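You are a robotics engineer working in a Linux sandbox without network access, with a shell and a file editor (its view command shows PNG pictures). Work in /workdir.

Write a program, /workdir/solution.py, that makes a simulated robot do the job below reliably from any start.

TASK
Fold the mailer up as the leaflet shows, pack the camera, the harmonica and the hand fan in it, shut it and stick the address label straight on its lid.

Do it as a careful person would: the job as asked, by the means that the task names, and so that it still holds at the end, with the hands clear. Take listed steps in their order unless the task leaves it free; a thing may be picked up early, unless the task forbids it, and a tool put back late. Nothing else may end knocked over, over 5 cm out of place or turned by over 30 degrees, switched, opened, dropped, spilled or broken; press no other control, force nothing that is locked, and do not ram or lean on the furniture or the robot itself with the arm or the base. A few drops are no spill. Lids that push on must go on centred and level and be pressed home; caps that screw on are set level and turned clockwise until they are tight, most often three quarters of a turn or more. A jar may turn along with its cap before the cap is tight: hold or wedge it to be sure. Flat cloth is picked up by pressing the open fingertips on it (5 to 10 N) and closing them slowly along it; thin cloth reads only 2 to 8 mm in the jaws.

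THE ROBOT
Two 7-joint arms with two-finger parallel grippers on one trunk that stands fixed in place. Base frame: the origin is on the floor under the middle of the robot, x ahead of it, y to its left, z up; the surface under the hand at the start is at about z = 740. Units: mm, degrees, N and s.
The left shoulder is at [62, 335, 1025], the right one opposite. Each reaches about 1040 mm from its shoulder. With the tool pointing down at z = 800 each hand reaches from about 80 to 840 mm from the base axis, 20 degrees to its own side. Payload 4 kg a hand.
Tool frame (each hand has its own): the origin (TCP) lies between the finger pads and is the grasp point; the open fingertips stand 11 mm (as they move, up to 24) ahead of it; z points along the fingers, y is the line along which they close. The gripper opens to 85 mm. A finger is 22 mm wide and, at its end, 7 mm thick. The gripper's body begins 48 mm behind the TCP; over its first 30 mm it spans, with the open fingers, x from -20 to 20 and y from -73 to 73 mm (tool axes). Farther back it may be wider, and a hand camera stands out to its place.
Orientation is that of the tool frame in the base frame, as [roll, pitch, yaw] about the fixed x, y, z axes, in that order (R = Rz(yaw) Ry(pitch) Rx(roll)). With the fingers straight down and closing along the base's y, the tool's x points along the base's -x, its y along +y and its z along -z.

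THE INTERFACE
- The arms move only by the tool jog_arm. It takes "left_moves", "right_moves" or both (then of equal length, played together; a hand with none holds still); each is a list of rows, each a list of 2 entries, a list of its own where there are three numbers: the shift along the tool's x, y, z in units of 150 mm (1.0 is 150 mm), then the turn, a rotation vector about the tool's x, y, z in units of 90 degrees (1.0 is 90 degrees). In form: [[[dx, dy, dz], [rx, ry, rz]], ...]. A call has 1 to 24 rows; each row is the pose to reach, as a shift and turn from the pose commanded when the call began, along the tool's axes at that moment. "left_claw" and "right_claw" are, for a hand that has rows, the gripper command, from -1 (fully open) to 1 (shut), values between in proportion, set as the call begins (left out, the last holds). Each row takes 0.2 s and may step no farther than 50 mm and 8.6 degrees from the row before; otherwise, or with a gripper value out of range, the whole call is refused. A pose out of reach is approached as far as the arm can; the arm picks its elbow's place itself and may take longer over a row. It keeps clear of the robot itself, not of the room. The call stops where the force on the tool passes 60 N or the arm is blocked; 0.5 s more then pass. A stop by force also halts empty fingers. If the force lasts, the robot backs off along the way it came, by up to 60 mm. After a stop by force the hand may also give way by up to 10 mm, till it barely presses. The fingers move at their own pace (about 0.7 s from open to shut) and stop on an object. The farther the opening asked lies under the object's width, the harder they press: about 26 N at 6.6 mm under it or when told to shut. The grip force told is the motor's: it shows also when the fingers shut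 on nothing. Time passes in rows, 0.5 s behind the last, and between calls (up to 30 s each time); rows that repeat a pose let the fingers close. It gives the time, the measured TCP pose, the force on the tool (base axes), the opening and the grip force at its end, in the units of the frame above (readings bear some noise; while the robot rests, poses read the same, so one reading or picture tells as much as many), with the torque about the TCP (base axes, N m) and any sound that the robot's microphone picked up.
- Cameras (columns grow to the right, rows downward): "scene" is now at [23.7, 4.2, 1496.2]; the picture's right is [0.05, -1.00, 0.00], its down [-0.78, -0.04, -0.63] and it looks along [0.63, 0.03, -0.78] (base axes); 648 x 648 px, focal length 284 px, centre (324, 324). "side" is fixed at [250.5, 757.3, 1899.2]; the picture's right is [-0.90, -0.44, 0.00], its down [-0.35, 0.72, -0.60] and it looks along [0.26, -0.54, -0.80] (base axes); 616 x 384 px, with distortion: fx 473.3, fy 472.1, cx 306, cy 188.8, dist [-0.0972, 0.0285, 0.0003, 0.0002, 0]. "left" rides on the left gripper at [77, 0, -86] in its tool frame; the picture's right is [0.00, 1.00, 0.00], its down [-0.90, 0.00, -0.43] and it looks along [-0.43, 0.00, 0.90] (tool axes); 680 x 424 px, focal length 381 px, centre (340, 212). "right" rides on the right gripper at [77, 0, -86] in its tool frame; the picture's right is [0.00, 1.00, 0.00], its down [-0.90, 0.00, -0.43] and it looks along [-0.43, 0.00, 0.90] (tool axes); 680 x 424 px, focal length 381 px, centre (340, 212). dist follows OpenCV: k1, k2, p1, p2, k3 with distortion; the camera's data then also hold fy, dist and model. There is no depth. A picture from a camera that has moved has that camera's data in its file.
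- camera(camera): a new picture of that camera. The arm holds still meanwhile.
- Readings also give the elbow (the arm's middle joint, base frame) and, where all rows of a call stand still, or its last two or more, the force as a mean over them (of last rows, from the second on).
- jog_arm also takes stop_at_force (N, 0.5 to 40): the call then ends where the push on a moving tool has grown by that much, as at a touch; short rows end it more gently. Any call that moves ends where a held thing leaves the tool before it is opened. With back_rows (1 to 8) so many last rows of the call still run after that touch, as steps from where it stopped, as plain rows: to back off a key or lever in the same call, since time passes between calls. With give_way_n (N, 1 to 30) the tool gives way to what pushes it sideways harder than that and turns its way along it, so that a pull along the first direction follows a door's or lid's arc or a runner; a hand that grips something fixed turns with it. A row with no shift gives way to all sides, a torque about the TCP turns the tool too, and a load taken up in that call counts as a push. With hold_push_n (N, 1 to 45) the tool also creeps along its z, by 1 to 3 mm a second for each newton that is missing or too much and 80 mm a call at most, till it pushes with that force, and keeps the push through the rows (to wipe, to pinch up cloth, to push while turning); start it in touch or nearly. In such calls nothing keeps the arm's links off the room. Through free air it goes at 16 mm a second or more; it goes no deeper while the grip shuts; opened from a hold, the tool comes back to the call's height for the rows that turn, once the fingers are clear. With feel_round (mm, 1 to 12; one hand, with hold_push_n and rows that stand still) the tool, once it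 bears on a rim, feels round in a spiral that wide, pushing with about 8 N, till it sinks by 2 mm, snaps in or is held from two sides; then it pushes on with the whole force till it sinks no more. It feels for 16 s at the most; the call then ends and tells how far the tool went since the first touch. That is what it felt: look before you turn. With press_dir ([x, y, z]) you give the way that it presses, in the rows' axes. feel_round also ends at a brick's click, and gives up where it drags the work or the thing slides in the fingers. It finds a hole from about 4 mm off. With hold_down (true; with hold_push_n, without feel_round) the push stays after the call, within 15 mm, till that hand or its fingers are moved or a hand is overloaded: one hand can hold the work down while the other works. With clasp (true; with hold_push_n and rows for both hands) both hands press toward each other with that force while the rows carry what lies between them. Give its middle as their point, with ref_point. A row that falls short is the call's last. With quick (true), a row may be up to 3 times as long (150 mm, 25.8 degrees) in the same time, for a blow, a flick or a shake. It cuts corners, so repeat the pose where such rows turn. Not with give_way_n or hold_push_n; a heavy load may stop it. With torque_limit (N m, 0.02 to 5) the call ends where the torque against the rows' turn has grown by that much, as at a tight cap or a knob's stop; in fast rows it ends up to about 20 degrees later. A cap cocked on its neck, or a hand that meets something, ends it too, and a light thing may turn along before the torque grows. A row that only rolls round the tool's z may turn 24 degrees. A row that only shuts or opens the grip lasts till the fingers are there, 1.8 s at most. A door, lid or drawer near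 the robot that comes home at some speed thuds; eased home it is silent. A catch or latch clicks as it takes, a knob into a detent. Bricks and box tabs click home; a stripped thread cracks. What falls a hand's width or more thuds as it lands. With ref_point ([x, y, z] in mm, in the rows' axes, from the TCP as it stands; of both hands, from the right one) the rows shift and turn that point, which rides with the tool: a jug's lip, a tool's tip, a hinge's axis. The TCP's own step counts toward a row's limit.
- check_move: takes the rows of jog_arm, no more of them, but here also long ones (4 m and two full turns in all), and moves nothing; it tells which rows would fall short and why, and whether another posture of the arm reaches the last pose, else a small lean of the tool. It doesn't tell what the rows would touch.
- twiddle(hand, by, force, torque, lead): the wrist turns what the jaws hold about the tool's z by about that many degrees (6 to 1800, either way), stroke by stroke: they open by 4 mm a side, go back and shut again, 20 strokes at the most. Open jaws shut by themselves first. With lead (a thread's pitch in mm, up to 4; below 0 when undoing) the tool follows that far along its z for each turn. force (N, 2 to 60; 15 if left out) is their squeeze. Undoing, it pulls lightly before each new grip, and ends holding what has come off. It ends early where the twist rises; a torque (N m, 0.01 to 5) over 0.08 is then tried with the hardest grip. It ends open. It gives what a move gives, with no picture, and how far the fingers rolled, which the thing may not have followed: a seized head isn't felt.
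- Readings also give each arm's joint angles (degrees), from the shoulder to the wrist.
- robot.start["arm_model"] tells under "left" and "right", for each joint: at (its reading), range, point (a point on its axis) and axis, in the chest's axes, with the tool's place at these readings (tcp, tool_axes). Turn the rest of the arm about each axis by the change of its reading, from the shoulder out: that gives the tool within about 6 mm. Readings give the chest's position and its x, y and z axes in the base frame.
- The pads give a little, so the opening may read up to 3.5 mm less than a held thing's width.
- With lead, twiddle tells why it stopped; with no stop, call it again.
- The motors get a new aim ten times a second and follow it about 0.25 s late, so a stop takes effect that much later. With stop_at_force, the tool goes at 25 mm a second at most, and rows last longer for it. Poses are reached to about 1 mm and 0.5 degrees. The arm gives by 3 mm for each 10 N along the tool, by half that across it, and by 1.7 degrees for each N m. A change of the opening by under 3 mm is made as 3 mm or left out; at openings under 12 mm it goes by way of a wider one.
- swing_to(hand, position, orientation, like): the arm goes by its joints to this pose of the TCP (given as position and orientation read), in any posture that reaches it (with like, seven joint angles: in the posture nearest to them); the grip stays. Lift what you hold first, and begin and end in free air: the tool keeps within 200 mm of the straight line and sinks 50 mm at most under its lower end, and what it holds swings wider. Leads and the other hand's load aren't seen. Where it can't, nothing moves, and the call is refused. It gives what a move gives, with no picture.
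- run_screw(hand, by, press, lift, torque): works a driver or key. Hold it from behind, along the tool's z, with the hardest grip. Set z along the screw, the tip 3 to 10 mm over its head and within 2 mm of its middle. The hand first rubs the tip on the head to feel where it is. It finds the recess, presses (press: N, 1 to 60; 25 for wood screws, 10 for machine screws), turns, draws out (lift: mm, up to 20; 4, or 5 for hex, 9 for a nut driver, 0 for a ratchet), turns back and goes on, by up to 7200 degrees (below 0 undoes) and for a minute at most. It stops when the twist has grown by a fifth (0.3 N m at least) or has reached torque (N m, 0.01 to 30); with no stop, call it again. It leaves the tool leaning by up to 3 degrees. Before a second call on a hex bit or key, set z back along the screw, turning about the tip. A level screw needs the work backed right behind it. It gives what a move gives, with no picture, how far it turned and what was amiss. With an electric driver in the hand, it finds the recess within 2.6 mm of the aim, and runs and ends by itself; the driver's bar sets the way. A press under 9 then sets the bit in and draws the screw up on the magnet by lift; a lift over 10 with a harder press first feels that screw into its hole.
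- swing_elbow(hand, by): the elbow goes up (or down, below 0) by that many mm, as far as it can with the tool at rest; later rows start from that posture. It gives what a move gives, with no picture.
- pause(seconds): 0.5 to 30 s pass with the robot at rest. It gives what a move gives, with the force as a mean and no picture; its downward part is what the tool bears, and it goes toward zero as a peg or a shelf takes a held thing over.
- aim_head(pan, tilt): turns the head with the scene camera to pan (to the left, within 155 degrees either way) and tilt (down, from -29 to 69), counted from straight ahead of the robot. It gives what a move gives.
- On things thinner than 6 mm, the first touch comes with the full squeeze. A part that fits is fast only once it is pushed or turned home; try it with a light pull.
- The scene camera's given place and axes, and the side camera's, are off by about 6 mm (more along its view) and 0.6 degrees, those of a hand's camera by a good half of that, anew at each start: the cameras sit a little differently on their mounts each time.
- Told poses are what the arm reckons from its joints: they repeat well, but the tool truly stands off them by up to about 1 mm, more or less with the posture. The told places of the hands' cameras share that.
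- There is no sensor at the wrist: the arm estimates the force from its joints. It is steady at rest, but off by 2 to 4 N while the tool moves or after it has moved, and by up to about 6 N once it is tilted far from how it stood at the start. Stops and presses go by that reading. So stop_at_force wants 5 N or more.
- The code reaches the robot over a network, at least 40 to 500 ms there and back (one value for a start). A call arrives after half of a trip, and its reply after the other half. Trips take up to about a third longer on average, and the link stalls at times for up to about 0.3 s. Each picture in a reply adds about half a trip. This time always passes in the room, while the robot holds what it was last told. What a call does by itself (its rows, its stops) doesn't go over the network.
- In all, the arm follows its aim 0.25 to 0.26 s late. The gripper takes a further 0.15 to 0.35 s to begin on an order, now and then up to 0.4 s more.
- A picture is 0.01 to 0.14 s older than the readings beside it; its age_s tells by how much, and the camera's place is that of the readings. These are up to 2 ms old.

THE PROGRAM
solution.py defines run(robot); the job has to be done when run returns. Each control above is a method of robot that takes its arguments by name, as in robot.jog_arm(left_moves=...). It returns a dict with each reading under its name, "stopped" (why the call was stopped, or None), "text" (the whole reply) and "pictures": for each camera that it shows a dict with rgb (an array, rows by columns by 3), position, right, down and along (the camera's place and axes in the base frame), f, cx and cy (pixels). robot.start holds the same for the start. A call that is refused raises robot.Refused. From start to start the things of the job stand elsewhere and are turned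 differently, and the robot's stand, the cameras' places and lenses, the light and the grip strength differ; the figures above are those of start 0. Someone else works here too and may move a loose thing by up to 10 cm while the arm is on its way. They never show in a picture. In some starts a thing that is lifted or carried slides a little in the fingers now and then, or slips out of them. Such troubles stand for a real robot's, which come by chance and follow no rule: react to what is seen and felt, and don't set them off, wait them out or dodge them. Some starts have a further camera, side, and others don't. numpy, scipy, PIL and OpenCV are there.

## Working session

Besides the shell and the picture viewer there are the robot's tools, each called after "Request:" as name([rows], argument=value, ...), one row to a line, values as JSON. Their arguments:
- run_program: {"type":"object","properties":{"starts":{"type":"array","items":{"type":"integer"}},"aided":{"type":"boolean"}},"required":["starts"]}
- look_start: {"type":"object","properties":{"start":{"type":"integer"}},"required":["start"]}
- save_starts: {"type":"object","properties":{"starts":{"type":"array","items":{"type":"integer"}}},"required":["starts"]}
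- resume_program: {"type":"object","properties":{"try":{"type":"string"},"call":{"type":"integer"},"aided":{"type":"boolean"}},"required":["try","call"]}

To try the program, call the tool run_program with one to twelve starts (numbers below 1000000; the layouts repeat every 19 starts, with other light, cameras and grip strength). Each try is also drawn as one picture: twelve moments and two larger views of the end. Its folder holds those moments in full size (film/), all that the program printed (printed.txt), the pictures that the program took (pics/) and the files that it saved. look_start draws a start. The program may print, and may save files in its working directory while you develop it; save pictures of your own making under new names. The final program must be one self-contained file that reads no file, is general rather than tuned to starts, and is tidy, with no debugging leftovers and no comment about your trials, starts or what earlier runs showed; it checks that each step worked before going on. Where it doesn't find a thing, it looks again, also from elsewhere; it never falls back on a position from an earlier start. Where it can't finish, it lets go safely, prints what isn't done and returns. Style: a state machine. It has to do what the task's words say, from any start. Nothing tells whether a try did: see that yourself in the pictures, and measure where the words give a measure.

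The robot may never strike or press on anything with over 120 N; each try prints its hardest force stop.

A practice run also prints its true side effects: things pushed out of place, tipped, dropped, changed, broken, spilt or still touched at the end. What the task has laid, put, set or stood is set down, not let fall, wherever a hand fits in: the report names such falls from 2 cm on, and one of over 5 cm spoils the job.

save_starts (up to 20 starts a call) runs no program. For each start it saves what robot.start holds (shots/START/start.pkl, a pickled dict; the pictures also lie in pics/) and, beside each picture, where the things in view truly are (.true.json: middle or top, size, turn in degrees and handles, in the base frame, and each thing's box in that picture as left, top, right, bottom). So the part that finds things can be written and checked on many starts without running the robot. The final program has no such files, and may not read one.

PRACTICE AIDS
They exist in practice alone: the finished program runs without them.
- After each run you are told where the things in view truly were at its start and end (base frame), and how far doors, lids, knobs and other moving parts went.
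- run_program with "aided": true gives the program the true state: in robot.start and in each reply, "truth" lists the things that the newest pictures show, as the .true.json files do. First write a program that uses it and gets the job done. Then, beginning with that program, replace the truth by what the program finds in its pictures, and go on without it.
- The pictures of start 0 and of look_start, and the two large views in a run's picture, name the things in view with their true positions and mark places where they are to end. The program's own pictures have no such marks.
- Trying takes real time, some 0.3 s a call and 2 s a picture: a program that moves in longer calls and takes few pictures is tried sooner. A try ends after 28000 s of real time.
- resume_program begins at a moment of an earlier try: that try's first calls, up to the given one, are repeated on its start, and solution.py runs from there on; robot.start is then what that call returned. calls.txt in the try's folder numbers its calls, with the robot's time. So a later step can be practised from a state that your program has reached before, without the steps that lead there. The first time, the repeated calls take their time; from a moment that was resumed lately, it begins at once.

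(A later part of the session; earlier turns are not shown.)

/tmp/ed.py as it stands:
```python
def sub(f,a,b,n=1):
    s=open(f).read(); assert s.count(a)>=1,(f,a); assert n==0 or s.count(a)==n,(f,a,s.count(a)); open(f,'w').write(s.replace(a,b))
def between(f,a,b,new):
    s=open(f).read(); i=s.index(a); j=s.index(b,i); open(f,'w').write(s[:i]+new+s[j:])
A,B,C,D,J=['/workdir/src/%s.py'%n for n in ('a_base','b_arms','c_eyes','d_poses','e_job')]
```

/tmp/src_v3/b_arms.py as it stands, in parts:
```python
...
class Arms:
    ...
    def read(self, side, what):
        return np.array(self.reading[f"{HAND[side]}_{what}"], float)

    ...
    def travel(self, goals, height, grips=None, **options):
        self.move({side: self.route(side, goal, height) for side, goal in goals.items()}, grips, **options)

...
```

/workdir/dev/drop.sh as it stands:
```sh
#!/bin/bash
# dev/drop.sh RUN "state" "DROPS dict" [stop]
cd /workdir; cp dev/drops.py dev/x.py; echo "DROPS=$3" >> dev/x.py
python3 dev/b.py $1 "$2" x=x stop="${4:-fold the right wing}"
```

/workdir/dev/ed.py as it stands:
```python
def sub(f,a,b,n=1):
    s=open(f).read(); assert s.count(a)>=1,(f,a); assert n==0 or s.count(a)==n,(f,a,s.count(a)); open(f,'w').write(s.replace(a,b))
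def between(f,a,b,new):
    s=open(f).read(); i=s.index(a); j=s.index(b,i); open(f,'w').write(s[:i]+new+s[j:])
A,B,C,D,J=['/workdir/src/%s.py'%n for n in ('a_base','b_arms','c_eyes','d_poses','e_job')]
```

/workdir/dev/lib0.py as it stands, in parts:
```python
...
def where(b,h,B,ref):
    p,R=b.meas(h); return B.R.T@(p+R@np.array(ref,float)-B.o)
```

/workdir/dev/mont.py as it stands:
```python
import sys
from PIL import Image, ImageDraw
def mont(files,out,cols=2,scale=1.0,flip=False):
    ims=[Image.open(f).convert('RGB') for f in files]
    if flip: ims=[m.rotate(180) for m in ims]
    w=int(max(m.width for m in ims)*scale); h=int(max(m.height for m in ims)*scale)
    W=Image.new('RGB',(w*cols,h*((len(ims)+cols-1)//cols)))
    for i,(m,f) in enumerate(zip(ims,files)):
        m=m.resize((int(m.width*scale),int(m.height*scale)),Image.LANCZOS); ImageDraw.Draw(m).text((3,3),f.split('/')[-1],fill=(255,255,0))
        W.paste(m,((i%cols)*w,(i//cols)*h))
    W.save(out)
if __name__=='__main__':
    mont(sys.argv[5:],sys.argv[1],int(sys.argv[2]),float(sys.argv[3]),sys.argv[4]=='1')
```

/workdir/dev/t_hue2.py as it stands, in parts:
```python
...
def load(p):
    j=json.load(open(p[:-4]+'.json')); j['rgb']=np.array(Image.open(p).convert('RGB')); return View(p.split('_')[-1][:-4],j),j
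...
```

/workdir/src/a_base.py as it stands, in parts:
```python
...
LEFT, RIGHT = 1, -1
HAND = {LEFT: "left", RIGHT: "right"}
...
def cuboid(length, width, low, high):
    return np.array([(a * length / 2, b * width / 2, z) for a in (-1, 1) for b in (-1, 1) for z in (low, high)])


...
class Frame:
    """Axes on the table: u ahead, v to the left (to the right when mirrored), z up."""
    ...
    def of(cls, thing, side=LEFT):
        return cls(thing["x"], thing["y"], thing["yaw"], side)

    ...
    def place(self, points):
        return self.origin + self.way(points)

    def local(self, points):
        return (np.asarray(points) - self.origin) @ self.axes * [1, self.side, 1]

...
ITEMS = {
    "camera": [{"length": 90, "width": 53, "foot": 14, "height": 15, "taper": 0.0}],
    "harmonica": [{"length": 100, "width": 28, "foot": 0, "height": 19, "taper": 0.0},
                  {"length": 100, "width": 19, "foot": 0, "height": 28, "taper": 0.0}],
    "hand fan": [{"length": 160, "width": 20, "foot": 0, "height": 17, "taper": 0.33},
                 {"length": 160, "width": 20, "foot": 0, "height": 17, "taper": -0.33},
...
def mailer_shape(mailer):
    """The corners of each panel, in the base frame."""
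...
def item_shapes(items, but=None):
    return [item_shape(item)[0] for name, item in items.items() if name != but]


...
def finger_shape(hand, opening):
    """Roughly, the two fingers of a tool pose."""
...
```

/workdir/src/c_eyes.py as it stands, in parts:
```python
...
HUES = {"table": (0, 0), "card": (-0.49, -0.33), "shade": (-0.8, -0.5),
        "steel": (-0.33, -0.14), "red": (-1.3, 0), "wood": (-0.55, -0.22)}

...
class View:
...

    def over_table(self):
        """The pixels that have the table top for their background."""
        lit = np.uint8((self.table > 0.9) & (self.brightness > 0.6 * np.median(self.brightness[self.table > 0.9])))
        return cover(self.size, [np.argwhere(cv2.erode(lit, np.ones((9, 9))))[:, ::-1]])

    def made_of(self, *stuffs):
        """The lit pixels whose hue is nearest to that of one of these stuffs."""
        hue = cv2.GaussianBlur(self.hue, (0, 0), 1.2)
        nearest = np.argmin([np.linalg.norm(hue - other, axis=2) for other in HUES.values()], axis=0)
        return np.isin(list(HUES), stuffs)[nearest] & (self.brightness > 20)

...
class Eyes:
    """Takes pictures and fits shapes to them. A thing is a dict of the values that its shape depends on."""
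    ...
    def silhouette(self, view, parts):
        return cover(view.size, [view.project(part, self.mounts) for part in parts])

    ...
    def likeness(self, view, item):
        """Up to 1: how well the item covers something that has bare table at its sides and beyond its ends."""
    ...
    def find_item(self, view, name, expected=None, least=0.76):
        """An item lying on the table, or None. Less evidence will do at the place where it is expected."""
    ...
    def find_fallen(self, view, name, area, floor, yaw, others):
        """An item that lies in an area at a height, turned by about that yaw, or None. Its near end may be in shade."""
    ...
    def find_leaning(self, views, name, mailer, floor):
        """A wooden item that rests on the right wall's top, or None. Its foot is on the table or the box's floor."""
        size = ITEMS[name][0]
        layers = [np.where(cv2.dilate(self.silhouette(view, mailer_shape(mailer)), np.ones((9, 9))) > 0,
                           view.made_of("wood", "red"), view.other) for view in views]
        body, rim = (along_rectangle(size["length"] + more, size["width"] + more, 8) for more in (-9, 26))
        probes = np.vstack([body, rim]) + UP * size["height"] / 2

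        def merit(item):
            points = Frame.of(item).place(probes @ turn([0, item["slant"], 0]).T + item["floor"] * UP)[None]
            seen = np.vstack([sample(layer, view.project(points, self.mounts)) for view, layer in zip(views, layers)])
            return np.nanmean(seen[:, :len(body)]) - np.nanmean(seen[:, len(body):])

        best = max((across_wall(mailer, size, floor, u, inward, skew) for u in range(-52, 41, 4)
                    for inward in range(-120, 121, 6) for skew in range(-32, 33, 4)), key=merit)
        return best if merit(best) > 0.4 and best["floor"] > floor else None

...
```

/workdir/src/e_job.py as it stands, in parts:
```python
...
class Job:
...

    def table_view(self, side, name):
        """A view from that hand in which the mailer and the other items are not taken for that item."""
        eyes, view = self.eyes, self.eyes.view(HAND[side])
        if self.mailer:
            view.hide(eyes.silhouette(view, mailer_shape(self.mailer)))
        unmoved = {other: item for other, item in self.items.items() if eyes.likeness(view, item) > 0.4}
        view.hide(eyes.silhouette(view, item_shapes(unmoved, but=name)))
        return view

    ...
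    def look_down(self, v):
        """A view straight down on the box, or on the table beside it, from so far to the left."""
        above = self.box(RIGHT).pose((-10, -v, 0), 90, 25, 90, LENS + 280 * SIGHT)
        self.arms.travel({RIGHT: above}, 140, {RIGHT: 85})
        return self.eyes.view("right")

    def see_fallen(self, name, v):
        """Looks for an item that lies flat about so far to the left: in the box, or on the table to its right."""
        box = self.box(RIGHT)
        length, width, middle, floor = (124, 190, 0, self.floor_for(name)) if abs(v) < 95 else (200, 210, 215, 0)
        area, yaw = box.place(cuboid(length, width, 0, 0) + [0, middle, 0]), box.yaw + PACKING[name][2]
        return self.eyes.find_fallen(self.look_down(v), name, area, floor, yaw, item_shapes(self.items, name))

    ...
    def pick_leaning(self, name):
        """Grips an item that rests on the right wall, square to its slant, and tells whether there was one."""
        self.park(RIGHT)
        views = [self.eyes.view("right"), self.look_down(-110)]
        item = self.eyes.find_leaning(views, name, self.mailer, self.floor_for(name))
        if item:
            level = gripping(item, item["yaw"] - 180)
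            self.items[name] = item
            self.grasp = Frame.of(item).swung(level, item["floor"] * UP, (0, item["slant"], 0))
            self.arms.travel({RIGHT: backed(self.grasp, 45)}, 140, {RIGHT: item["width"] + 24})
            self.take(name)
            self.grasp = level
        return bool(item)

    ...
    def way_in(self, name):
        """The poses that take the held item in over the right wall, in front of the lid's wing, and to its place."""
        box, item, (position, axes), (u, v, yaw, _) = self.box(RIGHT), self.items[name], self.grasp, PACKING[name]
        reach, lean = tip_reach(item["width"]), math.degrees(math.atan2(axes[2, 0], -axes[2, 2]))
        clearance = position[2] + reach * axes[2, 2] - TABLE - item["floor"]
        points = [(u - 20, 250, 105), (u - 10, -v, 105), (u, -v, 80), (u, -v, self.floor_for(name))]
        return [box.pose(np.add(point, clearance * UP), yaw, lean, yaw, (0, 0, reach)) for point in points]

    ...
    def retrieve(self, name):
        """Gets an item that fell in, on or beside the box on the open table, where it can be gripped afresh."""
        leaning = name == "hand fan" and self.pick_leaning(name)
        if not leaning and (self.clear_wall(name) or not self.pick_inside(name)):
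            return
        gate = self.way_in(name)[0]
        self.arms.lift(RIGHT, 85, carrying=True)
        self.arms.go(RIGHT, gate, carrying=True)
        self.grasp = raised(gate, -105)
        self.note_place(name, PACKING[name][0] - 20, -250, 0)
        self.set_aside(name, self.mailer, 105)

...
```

View /workdir/v/a.png

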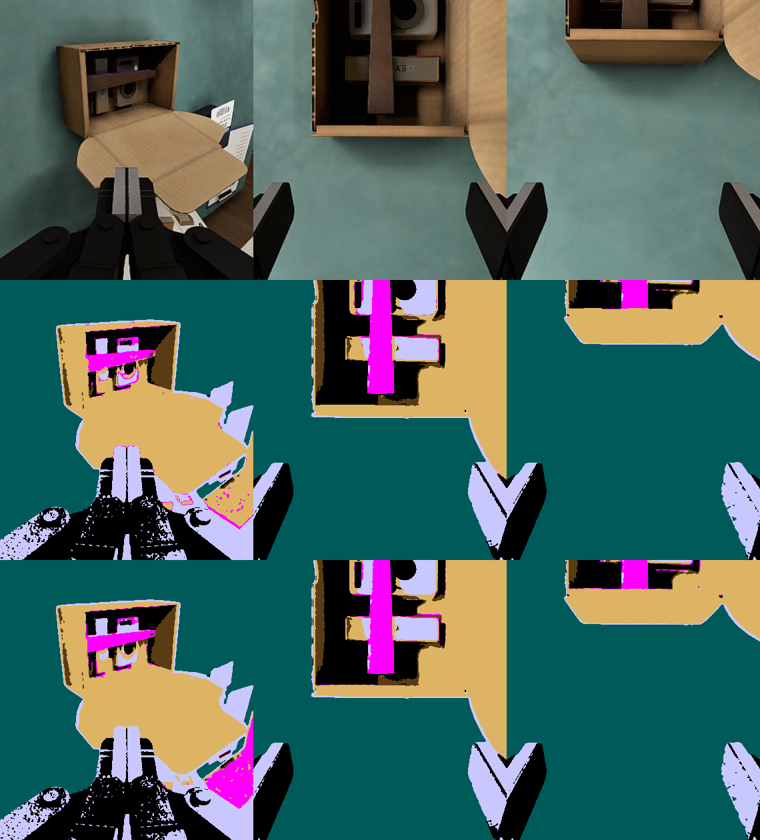

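```bash
cd /workdir; cat > /tmp/e.py <<'E'
exec(open('/workdir/dev/ed.py').read())
sub(C,'"wood": (-0.55, -0.22)','"wood": (-0.58, -0.26)')
sub(C,'''"""The lit pixels whose hue is nearest to that of one of these stuffs."""''','''"""The pixels, lit and not hidden, whose hue is nearest to that of one of these stuffs."""''')
sub(C,'[nearest] & (self.brightness > 20)','[nearest] & (self.brightness > 20) & np.isfinite(self.other)')
E
python3 /tmp/e.py; python3 - <<'E'
exec(open('/workdir/dev/t_hue2.py').read().split('F=[]')[0])
c=pickle.load(open('/workdir/runs/131_start2016/ck_0289.pkl','rb')); e=Eyes(None); e.mounts=c['mounts']; m=c['job']['mailer']
L=[x for x in map(json.loads,open('/workdir/runs/133_start2016/log.jsonl')) if x['n']==327][0]
hand=(np.array(L['right_position']),Rotation.from_euler('xyz',L['right_orientation'],degrees=True).as_matrix())
box=Frame.of(m,RIGHT); area=box.place(cuboid(200,210,0,0)+[0,215,0])
for hide in (0,1):
    v,j=load('/workdir/runs/133_start2016/pics/372_right.png')
    if hide: v.hide(e.silhouette(v,finger_shape(hand,85)))
    r=e.find_fallen(v,'hand fan',area,0,90,item_shapes(c['job']['items'],'hand fan')); print(hide,r and Frame.of(m).local([r['x'],r['y'],740]).round())
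E
dev/drop.sh 131_start2016 "pack the hand fan" "{'hand fan':[-150,-130,-110,-90,-70,-50,-30]}"
```

```text
0 [  88. -311.    0.]
1 None
resume 131_start2016 call 267 pack the hand fan
```

Request:
resume_program(try="131_start2016", call=267, aided=true)

```text
start 2016: the program ran to its end; ended at 1510 s after 540 calls; force stops 0; side effects: left fan was dropped, not set down; hand fan was let fall 6 cm into its place; picture: runs/134_start2016/film.png
truly, at the start (base frame, mm): mailer middle [373.0, -15.0, 741.0], turned -89.0 degrees; camera middle [422.0, -415.0, 750.0], turned -77.0 degrees; mailer inside top [377.0, -15.0, 743.0], turned -89.0 degrees; harmonica middle [704.0, -291.0, 749.0], turned 48.0 degrees; hand fan middle [559.0, -345.0, 748.0], turned -129.0 degrees; address label middle [595.0, 304.0, 815.0], turned -86.0 degrees; mailer left back ear middle [467.0, 116.0, 741.0], turned to 0.0 degrees (shut 90.0, open 0.0); mailer left outer wall middle [370.0, 123.0, 741.0], turned to 0.0 degrees (shut 90.0, open 0.0); mailer back wall middle [471.0, -13.0, 741.0], turned to -0.0 degrees (shut 90.0, open 0.0); mailer left wall top middle [369.0, 161.0, 741.0], turned to 0.0 degrees (shut 90.0, open 0.0); mailer left lid wing middle [566.0, 107.0, 741.0], turned to 0.0 degrees (shut 90.0, open 0.0); mailer left inner wall middle [368.0, 198.0, 741.0], turned to 0.0 degrees (shut 90.0, open 0.0); mailer lid middle [568.0, -11.0, 741.0], turned to -0.0 degrees (shut 90.0, open 0.0); mailer right inner wall middle [377.0, -228.0, 741.0], turned to 0.0 degrees (shut 90.0, open 0.0); mailer left front ear middle [273.0, 111.0, 741.0], turned to -0.0 degrees (shut 90.0, open 0.0); mailer right wall top middle [376.0, -191.0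, 741.0], turned to 0.0 degrees (shut 90.0, open 0.0)
truly, at the end (base frame, mm): mailer middle [462.0, 9.0, 741.0], turned -90.0 degrees; camera middle [471.0, 38.0, 753.0], turned 1.0 degrees; mailer inside top [466.0, 9.0, 743.0], turned -90.0 degrees; harmonica middle [466.0, -24.0, 752.0], turned 180.0 degrees; hand fan middle [454.0, 12.0, 771.0], turned -90.0 degrees; address label middle [595.0, 304.0, 815.0], turned -86.0 degrees; mailer right lid wing middle [541.0, -109.0, 872.0], turned to 5.1 degrees (shut 90.0, open 0.0); mailer left lid wing middle [543.0, 127.0, 872.0], turned to 0.8 degrees (shut 90.0, open 0.0); mailer left wall top middle [462.0, 110.0, 811.0], turned to 89.5 degrees (shut 90.0, open 0.0); mailer right wall top middle [461.0, -91.0, 811.0], turned to 89.8 degrees (shut 90.0, open 0.0); mailer tuck flap middle [567.0, 9.0, 961.0], turned to -0.3 degrees (shut 90.0, open 0.0); mailer left outer wall middle [462.0, 113.0, 776.0], turned to 89.6 degrees (shut 90.0, open 0.0); mailer right outer wall middle [461.0, -94.0, 776.0], turned to 89.6 degrees (shut 90.0, open 0.0); mailer left inner wall middle [462.0, 106.0, 777.0], turned to 89.9 degrees (shut 90.0, open 0.0); mailer right inner wall middle [461.0, -87.0, 777.0], turned to 89.7 degrees (shut 90.0, open 0.0); mailer lid middle [543.0, 9.0, 871.0], turned to -13.9 degrees (shut 90.0, open 0.0)
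truly, parts that move: mailer left back ear turns from 90 (shut) to 0 (open) degrees: 0 at the start, 0 to 0 on the way, 0 at the end; mailer left outer wall turns from 90 (shut) to 0 (open) degrees: 0 at the start, 0 to 89.6 on the way, 89.6 at the end; mailer back wall turns from 90 (shut) to 0 (open) degrees: -0 at the start, -0 to 89.3 on the way, 89 at the end; mailer left wall top turns from 90 (shut) to 0 (open) degrees: 0 at the start, 0 to 89.5 on the way, 89.5 at the end; mailer left lid wing turns from 90 (shut) to 0 (open) degrees: 0 at the start, 0 to 0.8 on the way, 0.8 at the end; mailer left inner wall turns from 90 (shut) to 0 (open) degrees: 0 at the start, 0 to 89.9 on the way, 89.9 at the end; mailer lid turns from 90 (shut) to 0 (open) degrees: -0 at the start, -18.8 to -0 on the way, -13.9 at the end; mailer right inner wall turns from 90 (shut) to 0 (open) degrees: 0 at the start, 0 to 89.7 on the way, 89.7 at the end
  OK hand fan -30 #805 era[9, 28, 13] y0 t0 ica[4, -34, 12] y0 t0 fan[-8, 2, 31] y89 t90
fold the right wing #807 t1507
FAILS []
```

```bash
cd /workdir; grep -v "^  #" $(ls -d runs/134_*)/out.txt | sed 's/era\[.*t0 fan/fan/' | cut -c1-150
```

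```text
pack the hand fan #267 t585
  trouble hand fan -150 #291 injected | fan[-24, -150, 51] y89 t34
    leaning ([-24.0, -145.0, 45.0], 0, -34)
  OK hand fan -150 #323 fan[-8, -2, 31] y89 t1
    leaning None
  trouble hand fan -130 #370 injected | fan[1, -146, 54] y-80 t85
    leaning ([0.0, -139.0, 47.0], 12, -36)
  OK hand fan -130 #402 fan[-8, 2, 32] y89 t88
    leaning None
  trouble hand fan -110 #453 injected | era[5, 26, 13] y0 t0 ica[4, -34, 12] y0 t0
    leaning None
  OK hand fan -110 #477 fan[-9, 3, 32] y89 t86
    leaning None
  trouble hand fan -90 #524 injected | fan[-23, -90, 82] y89 t90
    leaning ([-24.0, -100.0, 73.0], 0, 0)
  OK hand fan -90 #556 fan[-9, 2, 32] y89 t88
    leaning None
  trouble hand fan -70 #603 injected | fan[-23, -46, 60] y-89 t90
    leaning ([-24.0, -50.0, 54.0], 0, 23)
  OK hand fan -70 #635 fan[-7, 1, 32] y89 t89
    leaning None
  trouble hand fan -50 #682 injected | fan[-21, -35, 58] y89 t90
    leaning ([-20.0, -38.0, 51.0], 0, 21)
  OK hand fan -50 #714 fan[-8, 1, 32] y89 t88
    leaning None
  trouble hand fan -30 #761 injected | fan[-21, -9, 31] y89 t90
    leaning None
    drag [-21. -12.] 90 by [13.  2.]
      -> fan[-7, -6, 31] y-89 t90
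  OK hand fan -30 #805 fan[-8, 2, 31] y89 t90
fold the right wing #807 t1507
```

```bash
cd /workdir; dev/drop.sh 131_start2027 "pack the camera" "{'camera':[-140,-122,-108,-95,-80,-60],'harmonica':[-125,-110,-98,-85,-60,-20]}" "pack the hand fan"
```

```text
resume 131_start2027 call 244 pack the camera
```

Request:
resume_program(try="131_start2027", call=244, aided=true)

```text
start 2027: the program ran to its end; ended at 979 s after 273 calls; force stops 0; side effects: left camera was dropped, not set down; camera was let fall 10 cm into its place; picture: runs/135_start2027/film.png
truly, at the start (base frame, mm): mailer middle [505.0, -29.0, 741.0], turned -90.0 degrees; camera middle [814.0, -415.0, 750.0], turned 115.0 degrees; mailer inside top [509.0, -29.0, 743.0], turned -90.0 degrees; harmonica middle [621.0, -341.0, 749.0], turned -19.0 degrees; hand fan middle [853.0, -231.0, 748.0], turned -142.0 degrees; address label middle [713.0, 365.0, 815.0], turned -94.0 degrees; mailer left inner wall middle [507.0, 184.0, 741.0], turned to 0.0 degrees (shut 90.0, open 0.0); mailer left wall top middle [506.0, 147.0, 741.0], turned to 0.0 degrees (shut 90.0, open 0.0); mailer left outer wall middle [506.0, 109.0, 741.0], turned to 0.0 degrees (shut 90.0, open 0.0); mailer left back ear middle [603.0, 99.0, 741.0], turned to 0.0 degrees (shut 90.0, open 0.0); mailer left front ear middle [409.0, 100.0, 741.0], turned to -0.0 degrees (shut 90.0, open 0.0); mailer right inner wall middle [504.0, -242.0, 741.0], turned to 0.0 degrees (shut 90.0, open 0.0); mailer right wall top middle [504.0, -205.0, 741.0], turned to 0.0 degrees (shut 90.0, open 0.0); mailer left lid wing middle [702.0, 87.0, 741.0], turned to 0.0 degrees (shut 90.0, open 0.0); mailer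 right outer wall middle [505.0, -167.0, 741.0], turned to 0.0 degrees (shut 90.0, open 0.0); mailer back wall middle [604.0, -30.0, 741.0], turned to -0.0 degrees (shut 90.0, open 0.0)
truly, at the end (base frame, mm): mailer middle [486.0, 65.0, 741.0], turned -98.0 degrees; camera middle [460.0, -147.0, 750.0], turned -170.0 degrees; mailer inside top [490.0, 64.0, 743.0], turned -98.0 degrees; harmonica middle [621.0, -341.0, 749.0], turned -19.0 degrees; hand fan middle [853.0, -231.0, 748.0], turned -142.0 degrees; address label middle [713.0, 365.0, 815.0], turned -94.0 degrees; mailer right lid wing middle [547.0, -63.0, 873.0], turned to 5.3 degrees (shut 90.0, open 0.0); mailer left lid wing middle [581.0, 170.0, 872.0], turned to 0.8 degrees (shut 90.0, open 0.0); mailer tuck flap middle [587.0, 51.0, 962.0], turned to -0.8 degrees (shut 90.0, open 0.0); mailer right wall top middle [472.0, -35.0, 810.0], turned to 90.5 degrees (shut 90.0, open 0.0); mailer left wall top middle [500.0, 164.0, 811.0], turned to 89.6 degrees (shut 90.0, open 0.0); mailer lid middle [565.0, 54.0, 871.0], turned to -12.6 degrees (shut 90.0, open 0.0); mailer left front ear middle [465.0, 169.0, 775.0], turned to 89.6 degrees (shut 90.0, open 0.0); mailer right outer wall middle [472.0, -38.0, 776.0], turned to 89.6 degrees (shut 90.0, open 0.0); mailer left outer wall middle [500.0, 167.0, 776.0], turned to 89.6 degrees (shut 90.0, open 0.0); mailer right inner wall middle [473.0, -31.0, 776.0], turned to 88.9 degrees (shut 90.0, open 0.0)
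truly, parts that move: mailer left inner wall turns from 90 (shut) to 0 (open) degrees: 0 at the start, 0 to 108.6 on the way, 89.8 at the end; mailer left wall top turns from 90 (shut) to 0 (open) degrees: 0 at the start, -1.1 to 99 on the way, 89.6 at the end; mailer left outer wall turns from 90 (shut) to 0 (open) degrees: 0 at the start, 0 to 90.4 on the way, 89.6 at the end; mailer left back ear turns from 90 (shut) to 0 (open) degrees: 0 at the start, -2.4 to 90 on the way, 89.6 at the end; mailer left front ear turns from 90 (shut) to 0 (open) degrees: -0 at the start, -77.8 to 168.1 on the way, 89.6 at the end; mailer right inner wall turns from 90 (shut) to 0 (open) degrees: 0 at the start, 0 to 103.8 on the way, 88.9 at the end; mailer right wall top turns from 90 (shut) to 0 (open) degrees: 0 at the start, 0 to 99.2 on the way, 90.5 at the end; mailer left lid wing turns from 90 (shut) to 0 (open) degrees: 0 at the start, 0 to 1.1 on the way, 0.8 at the end
  #515 [486 64 -7.8] err 0 -1 0 lid=-14 Rwing=5
  trouble camera -140 #515 the camera was not found | era[2, -213, 10] y17 t0 fan[403, -243, 8] y45 t0
FAILS []
```

```bash
cd /workdir; grep -v "^  #" $(ls -d runs/135_*)/out.txt | cut -c1-150
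```

```text
pack the camera #244 t526
  trouble camera -140 #268 injected | era[5, -189, 10] y14 t0 fan[403, -243, 8] y45 t0
    drag [   7. -188.] 10 by [ -4. -26.]
      -> era[2, -213, 10] y17 t0 fan[403, -243, 8] y45 t0
  trouble camera -140 #335 the camera was not found | era[2, -213, 10] y17 t0 fan[403, -243, 8] y45 t0
  trouble camera -140 #395 the camera was not found | era[2, -213, 10] y17 t0 fan[403, -243, 8] y45 t0
  trouble camera -140 #455 the camera was not found | era[3, -213, 10] y17 t0 fan[403, -243, 8] y45 t0
  trouble camera -140 #515 the camera was not found | era[2, -213, 10] y17 t0 fan[403, -243, 8] y45 t0
```

```bash
cd /workdir; grep "^  #" runs/135_*/out.txt | head -3; python3 dev/lg.py 135_start2027 250 284 "camera" | cut -c1-170; ls runs/135_start2027/pics | grep png | head -14 | tr '\n' ' '
```

```text
  #268 [486 64 -7.7] err 0 -1 0 lid=-14 Rwing=4
  #335 [486 64 -7.7] err 0 -1 0 lid=-14 Rwing=5
  #395 [486 64 -7.8] err 0 -1 0 lid=-14 Rwing=5
250 jog R(330 -425 8) w54.8 f(1 1 1) M(-0 1 1 -0) camera(329 -425 10 115) 
251 jog R(329 -425 58) w54.8 f(2 0 -1) M(-0 1 1 -0) camera(329 -425 60 115) 
252 jog R(-16 -250 113) w54.8 f(3 -0 -1) M(-0 1 1 -0) camera(-18 -250 115 180) 
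253 jog R(-13 -165 112) w54.8 f(3 -1 -1) M(-0 1 1 -0) camera(-13 -165 114 180) 
254 jog R(-12 -120 119) w80.0 f(0 -1 1) M(3 57 1 -8) camera(-17 -132 10 -173) heard: thud 
255 jog R(-11 -120 108) w0.0 f(0 -1 1) M(3 57 1 -8) camera(-17 -132 10 -173) 
256 jog L(-24 260 354) w0.0 f(0 -1 0) M(3 57 1 -8) camera(-17 -132 10 -173) 
257 jog R(-11 -120 109) w30.0 f(-0 -1 1) M(3 57 1 -8) camera(-17 -132 10 -173) 
258 jog R(-17 -120 179) w30.0 f(1 -0 0) M(3 57 1 -8) camera(-17 -132 10 -173) 
259 jog L(-43 462 300) w0.0 f(0 0 0) M(3 57 1 -8) camera(-17 -132 10 -173) 
260 swi M(3 57 1 -8) camera(-17 -132 10 -173) 
261 jog M(3 57 1 -8) camera(-17 -132 10 -173) 
262 jog R(-43 -479 300) w30.0 f(0 -0 1) M(3 57 1 -8) camera(-17 -132 10 -173) 
263 swi M(3 57 1 -8) camera(-17 -132 10 -173) 
264 jog M(3 57 1 -8) camera(-17 -132 10 -173) 
265 jog L(-26 215 300) w0.0 f(1 1 1) R(-25 -215 299) w0.0 f(1 1 1) M(3 57 1 -8) camera(-17 -132 10 -173) 
271 jog R(-9 -217 157) w84.8 f(-0 -0 0) M(-0 1 1 -0) camera(5 -189 10 -165) 
273 jog R(8 -189 88) w0.0 f(2 -2 1) M(-0 1 1 -0) camera(5 -189 10 -165) 
274 jog R(8 -189 21) w0.0 f(1 0 2) M(-0 1 1 -0) camera(5 -189 10 -165) stopped in row 16 (right hand): the force on the tool changed by as much as was asked; the commande
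275 jog R(10 -216 20) w0.0 f(1 3 11) M(-0 1 1 -0) camera(4 -211 10 -162) 
276 jog R(8 -218 46) w0.0 f(-0 0 1) M(-0 1 1 -0) camera(2 -213 10 -162) 
279 jog R(44 -202 131) w84.8 f(1 -0 1) M(-0 1 1 -0) camera(2 -213 10 -162) 
281 jog R(-94 -187 295) w84.8 f(2 -0 1) M(-0 1 1 -0) camera(2 -213 10 -162) 
283 jog R(4 -359 294) w84.8 f(0 1 0) M(-0 1 1 -0) camera(2 -213 10 -162) 
284 jog R(1 -357 302) w84.8 f(1 -1 -1) M(-0 1 1 -0) camera(2 -213 10 -162) 
286_right.png 288_right.png 290_right.png 309_scene.png 310_left.png 311_right.png 312_scene.png 313_left.png 315_right.png 320_scene.png 321_left.png 323_right.png 325_right.png 328_right.png 
```

```bash
cd /workdir; P=runs/135_start2027/pics; python3 dev/mont.py v/a.png 2 0.8 0 $P/323_right.png $P/325_right.png $P/328_right.png $P/330_right.png
```

```text
(no output)
```

View /workdir/v/a.png

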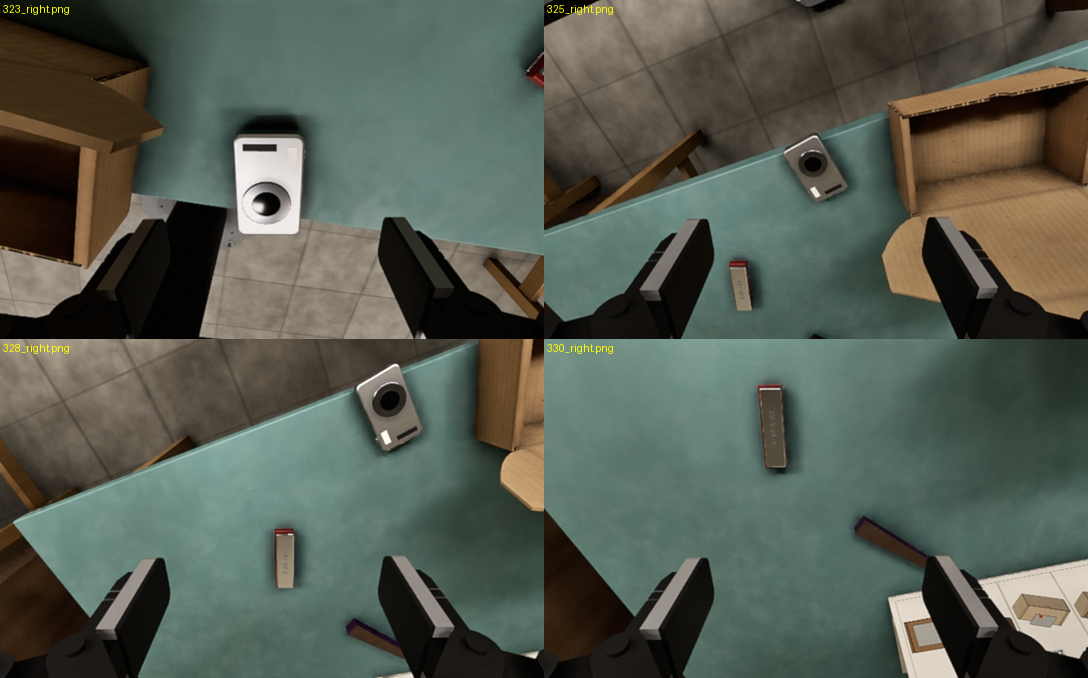

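```bash
cd /workdir; cat > /tmp/e.py <<'E'
exec(open('/workdir/dev/ed.py').read())
sub(J,'''        """A view from that hand in which the mailer and the other items are not taken for that item."""
        eyes, view = self.eyes, self.eyes.view(HAND[side])
''','''        """A view from that hand in which the floor, the mailer and the other items are not taken for that item."""
        eyes, view = self.eyes, self.eyes.view(HAND[side])
        view.hide(1 - view.over_table(0.2))
''')
sub(C,'''    def over_table(self):
        """The pixels that have the table top for their background."""
        lit = np.uint8((self.table > 0.9) & (self.brightness > 0.6 * np.median(self.brightness[self.table > 0.9])))
''','''    def over_table(self, light=0.6):
        """The pixels that have the table top for their background, going by its parts with that share of light."""
        lit = np.uint8((self.table > 0.9) & (self.brightness > light * np.median(self.brightness[self.table > 0.9])))
''')
sub(J,'[(u - 20, 250, 105)','[(u - 10, 250, 105)')
sub(J,'PACKING[name][0] - 20, -250','PACKING[name][0] - 10, -250')
E
python3 /tmp/e.py; cat > dev/t_edge.py <<'E'
exec(open('/workdir/dev/t_hue2.py').read().split('F=[]')[0])
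def both(d,c,n,f,exp):
    e=Eyes(None); e.mounts=c['mounts']; o=[]
    Ls=[x for x in map(json.loads,open(d+'/log.jsonl')) if 'right_position' in x and x['n']<=n][-1]
    hand=(np.array(Ls['right_position']),Rotation.from_euler('xyz',Ls['right_orientation'],degrees=True).as_matrix())
    for h in (0,1):
        v,j=load(f); v.hide(e.silhouette(v,finger_shape(hand,Ls['right_grip_width'])))
        if h: v.hide(1-v.over_table(0.2))
        r=e.find_item(v,exp[0],exp[1]); o.append(r and '%.0f %.0f %.0f L%.2f'%(r['x'],r['y'],r['yaw'],e.likeness(v,r)))
    return o
def pics(d):
    J={tuple(np.round(json.load(open(f))['position'],2)):f[:-5]+'.png' for f in glob.glob(d+'/pics/*_right.json')}
    for x in map(json.loads,open(d+'/log.jsonl')):
        if x.get('camera')=='right' and tuple(np.round(x['pos'],2)) in J: yield x['n'],J[tuple(np.round(x['pos'],2))]
if __name__=='__main__':
    d='/workdir/runs/135_start2027'; c=pickle.load(open('/workdir/runs/131_start2027/ck_0244.pkl','rb'))
    for n,f in pics(d):
        if 278<n<290: print(n,f[-13:],both(d,c,n,f,('camera',{**c['job']['items']['camera'],'x':464,'y':-150,'yaw':10} if n==280 else None)))
    for d in sorted(glob.glob('/workdir/runs/131_*')):
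        C=[pickle.load(open(f,'rb')) for f in sorted(glob.glob(d+'/ck_*.pkl'))]; P=list(pics(d))
        for name in ITEMS:
            c=[c for c in C if c['state']=='pack the '+name][0]
            n,f=[p for p in P if p[0]>c['calls']][0]; print(d[-4:],name[:3],both(d,c,n,f,(name,c['job']['items'][name])))
E
python3 dev/t_edge.py
```

```text
280 323_right.png [None, '461 -147 10 L0.68']
282 325_right.png [None, '461 -147 10 L0.83']
285 328_right.png [None, '462 -149 10 L0.76']
287 330_right.png [None, None]
289 332_right.png [None, None]
1029 cam ['360 -379 7 L0.94', '360 -379 7 L0.94']
1029 har ['658 -387 -73 L0.95', '658 -387 -73 L0.95']
1029 han ['545 -406 54 L0.96', '545 -406 54 L0.96']
2015 cam ['464 -459 7 L0.96', '464 -459 7 L0.96']
2015 har ['351 -402 42 L0.94', '351 -402 42 L0.94']
2015 han ['655 -389 15 L0.92', '655 -389 15 L0.92']
2016 cam ['422 -415 -77 L0.98', '422 -415 -77 L0.98']
2016 har ['704 -290 48 L0.94', '704 -290 48 L0.94']
2016 han ['559 -344 51 L0.95', '559 -344 51 L0.95']
2017 cam ['360 -382 7 L0.94', '360 -382 7 L0.94']
2017 har ['660 -389 -73 L0.95', '660 -389 -73 L0.95']
2017 han ['545 -409 54 L0.95', '545 -409 54 L0.95']
2018 cam ['396 -496 38 L0.94', '396 -496 38 L0.94']
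2018 har ['535 -512 -72 L0.96', '535 -512 -72 L0.96']
2018 han ['699 -473 -57 L0.97', '699 -473 -57 L0.97']
2024 cam ['802 -274 -94 L0.98', '802 -274 -94 L0.98']
2024 har ['638 -325 37 L0.94', '638 -325 37 L0.94']
2024 han ['526 -375 -77 L0.97', '526 -375 -77 L0.97']
2027 cam ['814 -416 -65 L0.98', '814 -416 -65 L0.98']
2027 har ['620 -342 -19 L0.96', '620 -342 -19 L0.96']
2027 han ['853 -231 38 L0.93', '853 -231 38 L0.93']
2029 cam ['535 -524 28 L0.94', '535 -524 28 L0.94']
2029 har ['773 -252 20 L0.96', '773 -252 20 L0.96']
2029 han ['819 -374 54 L0.94', '819 -374 54 L0.94']
```

```bash
cd /workdir; dev/drop.sh 131_start2027 "pack the camera" "{'camera':[-140,-122,-108,-95,-80,-60],'harmonica':[-125,-110,-98,-85,-60,-20]}" "pack the hand fan"
```

```text
resume 131_start2027 call 244 pack the camera
```

Request:
resume_program(try="131_start2027", call=244, aided=true)

```text
start 2027: the program ran to its end; ended at 1077 s after 345 calls; force stops 0; side effects: none; picture: runs/136_start2027/film.png
truly, at the start (base frame, mm): mailer middle [505.0, -29.0, 741.0], turned -90.0 degrees; camera middle [814.0, -415.0, 750.0], turned 115.0 degrees; mailer inside top [509.0, -29.0, 743.0], turned -90.0 degrees; harmonica middle [621.0, -341.0, 749.0], turned -19.0 degrees; hand fan middle [853.0, -231.0, 748.0], turned -142.0 degrees; address label middle [713.0, 365.0, 815.0], turned -94.0 degrees; mailer left inner wall middle [507.0, 184.0, 741.0], turned to 0.0 degrees (shut 90.0, open 0.0); mailer left wall top middle [506.0, 147.0, 741.0], turned to 0.0 degrees (shut 90.0, open 0.0); mailer left outer wall middle [506.0, 109.0, 741.0], turned to 0.0 degrees (shut 90.0, open 0.0); mailer left back ear middle [603.0, 99.0, 741.0], turned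 to 0.0 degrees (shut 90.0, open 0.0); mailer left front ear middle [409.0, 100.0, 741.0], turned to -0.0 degrees (shut 90.0, open 0.0); mailer right inner wall middle [504.0, -242.0, 741.0], turned to 0.0 degrees (shut 90.0, open 0.0); mailer right wall top middle [504.0, -205.0, 741.0], turned to 0.0 degrees (shut 90.0, open 0.0); mailer left lid wing middle [702.0, 87.0, 741.0], turned to 0.0 degrees (shut 90.0, open 0.0); mailer right outer wall middle [505.0, -167.0, 741.0], turned to 0.0 degrees (shut 90.0, open 0.0); mailer back wall middle [604.0, -30.0, 741.0], turned to -0.0 degrees (shut 90.0, open 0.0)
truly, at the end (base frame, mm): mailer middle [481.0, 25.0, 741.0], turned -92.0 degrees; camera middle [486.0, 50.0, 753.0], turned 178.0 degrees; mailer inside top [485.0, 25.0, 743.0], turned -92.0 degrees; harmonica middle [621.0, -341.0, 749.0], turned -19.0 degrees; hand fan middle [853.0, -231.0, 748.0], turned -142.0 degrees; address label middle [713.0, 365.0, 815.0], turned -94.0 degrees; mailer right lid wing middle [555.0, -94.0, 873.0], turned to 5.3 degrees (shut 90.0, open 0.0); mailer left lid wing middle [563.0, 141.0, 872.0], turned to 0.8 degrees (shut 90.0, open 0.0); mailer tuck flap middle [582.0, 23.0, 962.0], turned to -0.8 degrees (shut 90.0, open 0.0); mailer left wall top middle [484.0, 126.0, 811.0], turned to 89.6 degrees (shut 90.0, open 0.0); mailer right wall top middle [478.0, -75.0, 810.0], turned to 90.5 degrees (shut 90.0, open 0.0); mailer left outer wall middle [484.0, 129.0, 776.0], turned to 89.6 degrees (shut 90.0, open 0.0); mailer right outer wall middle [478.0, -78.0, 776.0], turned to 89.6 degrees (shut 90.0, open 0.0); mailer lid middle [560.0, 23.0, 871.0], turned to -12.5 degrees (shut 90.0, open 0.0); mailer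 left inner wall middle [484.0, 122.0, 777.0], turned to 89.8 degrees (shut 90.0, open 0.0); mailer right inner wall middle [478.0, -71.0, 776.0], turned to 88.9 degrees (shut 90.0, open 0.0)
truly, parts that move: mailer left inner wall turns from 90 (shut) to 0 (open) degrees: 0 at the start, 0 to 89.8 on the way, 89.8 at the end; mailer left wall top turns from 90 (shut) to 0 (open) degrees: 0 at the start, 0 to 89.6 on the way, 89.6 at the end; mailer left outer wall turns from 90 (shut) to 0 (open) degrees: 0 at the start, 0 to 89.6 on the way, 89.6 at the end; mailer left back ear turns from 90 (shut) to 0 (open) degrees: 0 at the start, 0 to 89.6 on the way, 89.6 at the end; mailer left front ear turns from 90 (shut) to 0 (open) degrees: -0 at the start, -0 to -0 on the way, -0 at the end; mailer right inner wall turns from 90 (shut) to 0 (open) degrees: 0 at the start, 0 to 88.9 on the way, 88.9 at the end; mailer right wall top turns from 90 (shut) to 0 (open) degrees: 0 at the start, 0 to 90.6 on the way, 90.5 at the end; mailer left lid wing turns from 90 (shut) to 0 (open) degrees: 0 at the start, 0 to 0.8 on the way, 0.8 at the end
  #587 [481 25 -1.6] err 0 0 0 lid=-14 Rwing=5
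  trouble camera -122 #587 the camera was not found | era[4, 25, 13] y0 t180 fan[379, -246, 8] y39 t0
FAILS []
```

```bash
cd /workdir; cat $(ls -d runs/136_*)/out.txt | sed 's/ fan\[.*//; s/ err.*//' | cut -c1-130
```

```text
pack the camera #244 t526
  #268 [481 25 -1.6]
  trouble camera -140 #268 injected | era[15, -232, 10] y-61 t180
  #291 [481 25 -1.6]
  OK camera -140 #291 era[4, 25, 13] y0 t180
  #299 [482 25 -1.6]
  #355 [481 25 -1.5]
  trouble camera -122 #355 the camera was not found | era[4, 25, 13] y0 t180
  #413 [481 25 -1.6]
  trouble camera -122 #413 the camera was not found | era[4, 25, 13] y0 t180
  #471 [481 26 -1.5]
  trouble camera -122 #471 the camera was not found | era[4, 25, 13] y0 t180
  #529 [481 25 -1.5]
  trouble camera -122 #529 the camera was not found | era[4, 25, 13] y0 t180
  #587 [481 25 -1.6]
  trouble camera -122 #587 the camera was not found | era[4, 25, 13] y0 t180
```

```bash
cd /workdir; python3 - <<'E'
import sys; sys.argv=['x']
src=open('/workdir/dev/t_edge.py').read().split("if __name__")[0]; exec(src)
d='/workdir/runs/136_start2027'
rows=[]
for n,f in pics(d):
    if 291<=n<297:
        v,j=load(f); print(n,f[-13:],np.round(j['position'])); o=[j['rgb'],np.uint8(255*(j['rgb']/255.)**0.5)]
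        im=np.zeros(v.size+(3,),np.uint8)
        for s,c in (('table',(0,90,90)),('card',(220,180,100)),('shade',(90,60,20)),('steel',(200,200,255)),('red',(255,0,0)),('wood',(255,0,255))): im[v.made_of(s)]=c
        rows.append(np.hstack([x[40:380,190:520] for x in o+[im]]))
Image.fromarray(np.vstack([rows[0],rows[-1]])).save('/workdir/v/a.png')
E
```

```text
291 336_right.png [ 379. -260. 1126.]
295 340_right.png [ 466. -162. 1021.]
```

View /workdir/v/a.png

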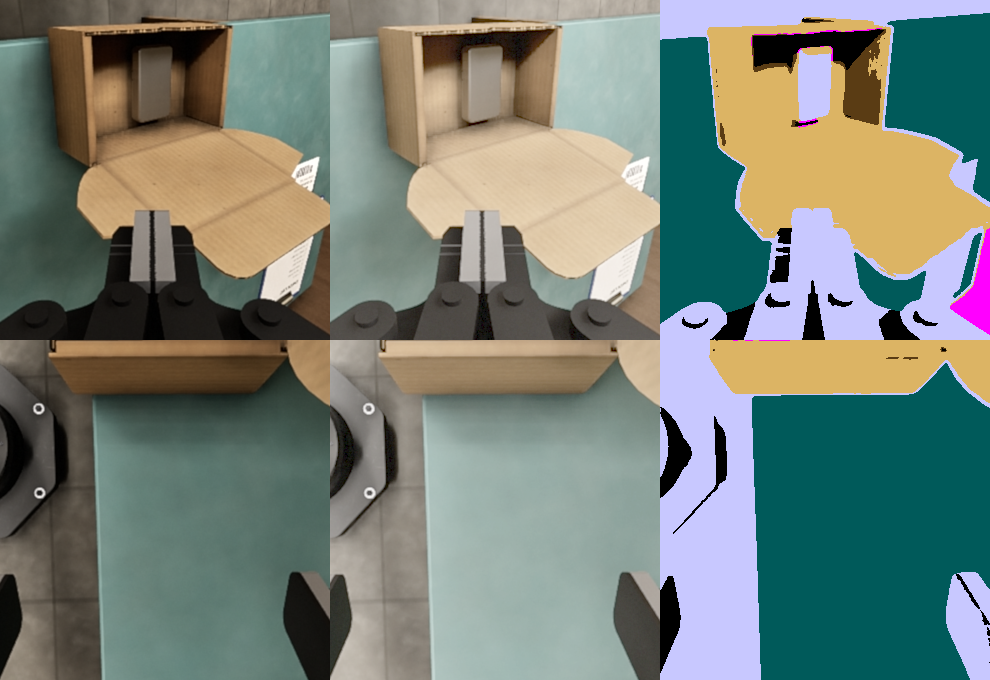

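```bash
cd /workdir; cat > /tmp/e.py <<'E'
exec(open('/workdir/dev/ed.py').read())
between(J,'    def table_view(self','        unmoved = {','''    def top_view(self, side):
        """A view from that hand, with the floor beyond the table's edge hidden, and the pixels of the mailer in it."""
        view = self.eyes.view(HAND[side])
        mailer = self.eyes.silhouette(view, mailer_shape(self.mailer) if self.mailer else [])
        view.hide(view.over_table(0.2) + mailer == 0)
        return view, mailer

    def table_view(self, side, name):
        """A view from that hand in which the mailer and the other items are not taken for that item."""
        eyes, (view, mailer) = self.eyes, self.top_view(side)
        view.hide(mailer)
''')
sub(J,'''        self.arms.travel({RIGHT: above}, 140, {RIGHT: 85})
        return self.eyes.view("right")
''','''        self.arms.travel({RIGHT: above}, 140, {RIGHT: 85})
        return self.top_view(RIGHT)
''')
sub(J,'find_fallen(self.look_down(v), name','find_fallen(self.look_down(v)[0], name')
sub(J,'views = [self.eyes.view("right"), self.look_down(-110)]','views = [self.top_view(RIGHT), self.look_down(-110)]')
sub(C,'''        """A wooden item that rests on the right wall's top, or None. Its foot is on the table or the box's floor."""
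        size = ITEMS[name][0]
        layers = [np.where(cv2.dilate(self.silhouette(view, mailer_shape(mailer)), np.ones((9, 9))) > 0,
                           view.made_of("wood", "red"), view.other) for view in views]
''','''        """A wooden item that rests on the right wall's top, or None. Each view comes with the mailer's pixels."""
        size = ITEMS[name][0]
        layers = {view: np.where(cv2.dilate(box, np.ones((9, 9))) > 0, view.made_of("wood", "red"), view.other)
                  for view, box in views}
''')
sub(C,'for view, layer in zip(views, layers)])','for view, layer in layers.items()])')
E
python3 /tmp/e.py; dev/drop.sh 131_start2027 "pack the camera" "{'camera':[-122,-108,-95,-80,-60],'harmonica':[-125,-110,-98,-85,-60,-20],'hand fan':[-160,-135,-60]}"
```

```text
resume 131_start2027 call 244 pack the camera
```

Request:
resume_program(try="131_start2027", call=244, aided=true)

```text
start 2027: the program ran to its end; ended at 2082 s after 936 calls; force stops 0; side effects: left harmonica was dropped, not set down; harmonica was let fall 9 cm into its place; picture: runs/137_start2027/film.png
truly, at the start (base frame, mm): mailer middle [505.0, -29.0, 741.0], turned -90.0 degrees; camera middle [814.0, -415.0, 750.0], turned 115.0 degrees; mailer inside top [509.0, -29.0, 743.0], turned -90.0 degrees; harmonica middle [621.0, -341.0, 749.0], turned -19.0 degrees; hand fan middle [853.0, -231.0, 748.0], turned -142.0 degrees; address label middle [713.0, 365.0, 815.0], turned -94.0 degrees; mailer left inner wall middle [507.0, 184.0, 741.0], turned to 0.0 degrees (shut 90.0, open 0.0); mailer left wall top middle [506.0, 147.0, 741.0], turned to 0.0 degrees (shut 90.0, open 0.0); mailer left outer wall middle [506.0, 109.0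, 741.0], turned to 0.0 degrees (shut 90.0, open 0.0); mailer left back ear middle [603.0, 99.0, 741.0], turned to 0.0 degrees (shut 90.0, open 0.0); mailer left front ear middle [409.0, 100.0, 741.0], turned to -0.0 degrees (shut 90.0, open 0.0); mailer right inner wall middle [504.0, -242.0, 741.0], turned to 0.0 degrees (shut 90.0, open 0.0); mailer right wall top middle [504.0, -205.0, 741.0], turned to 0.0 degrees (shut 90.0, open 0.0); mailer left lid wing middle [702.0, 87.0, 741.0], turned to 0.0 degrees (shut 90.0, open 0.0); mailer right outer wall middle [505.0, -167.0, 741.0], turned to 0.0 degrees (shut 90.0, open 0.0); mailer back wall middle [604.0, -30.0, 741.0], turned to -0.0 degrees (shut 90.0, open 0.0)
truly, at the end (base frame, mm): mailer middle [485.0, 8.0, 741.0], turned -90.0 degrees; camera middle [489.0, 34.0, 753.0], turned -180.0 degrees; mailer inside top [489.0, 8.0, 743.0], turned -90.0 degrees; harmonica middle [476.0, -74.0, 757.0], turned 0.0 degrees; hand fan middle [853.0, -231.0, 748.0], turned -142.0 degrees; address label middle [713.0, 365.0, 815.0], turned -94.0 degrees; mailer right lid wing middle [560.0, -110.0, 873.0], turned to 5.4 degrees (shut 90.0, open 0.0); mailer left lid wing middle [564.0, 126.0, 872.0], turned to 0.7 degrees (shut 90.0, open 0.0); mailer tuck flap middle [584.0, 8.0, 962.0], turned to -0.7 degrees (shut 90.0, open 0.0); mailer left wall top middle [486.0, 109.0, 811.0], turned to 89.5 degrees (shut 90.0, open 0.0); mailer right wall top middle [484.0, -92.0, 810.0], turned to 91.0 degrees (shut 90.0, open 0.0); mailer left outer wall middle [486.0, 112.0, 776.0], turned to 89.6 degrees (shut 90.0, open 0.0); mailer right outer wall middle [484.0, -95.0, 776.0], turned to 89.6 degrees (shut 90.0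, open 0.0); mailer left inner wall middle [485.0, 105.0, 777.0], turned to 89.9 degrees (shut 90.0, open 0.0); mailer right inner wall middle [484.0, -88.0, 776.0], turned to 88.4 degrees (shut 90.0, open 0.0); mailer lid middle [563.0, 8.0, 871.0], turned to -12.2 degrees (shut 90.0, open 0.0)
truly, parts that move: mailer left inner wall turns from 90 (shut) to 0 (open) degrees: 0 at the start, 0 to 89.9 on the way, 89.9 at the end; mailer left wall top turns from 90 (shut) to 0 (open) degrees: 0 at the start, 0 to 89.6 on the way, 89.5 at the end; mailer left outer wall turns from 90 (shut) to 0 (open) degrees: 0 at the start, 0 to 89.6 on the way, 89.6 at the end; mailer left back ear turns from 90 (shut) to 0 (open) degrees: 0 at the start, 0 to 89.6 on the way, 89.6 at the end; mailer left front ear turns from 90 (shut) to 0 (open) degrees: -0 at the start, -0 to 89.6 on the way, 89.6 at the end; mailer right inner wall turns from 90 (shut) to 0 (open) degrees: 0 at the start, 0 to 88.9 on the way, 88.4 at the end; mailer right wall top turns from 90 (shut) to 0 (open) degrees: 0 at the start, 0 to 91.1 on the way, 91 at the end; mailer left lid wing turns from 90 (shut) to 0 (open) degrees: 0 at the start, 0 to 0.8 on the way, 0.7 at the end
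  #1178 [486 8 -0.3] err 1 0 -0 lid=-14 Rwing=5
  trouble harmonica -98 #1178 the harmonica was not found | era[3, 26, 13] y0 t0 ica[-9, -83, 17] y0 t90 fan[369, -238, 8] y38 t0
FAILS []
```

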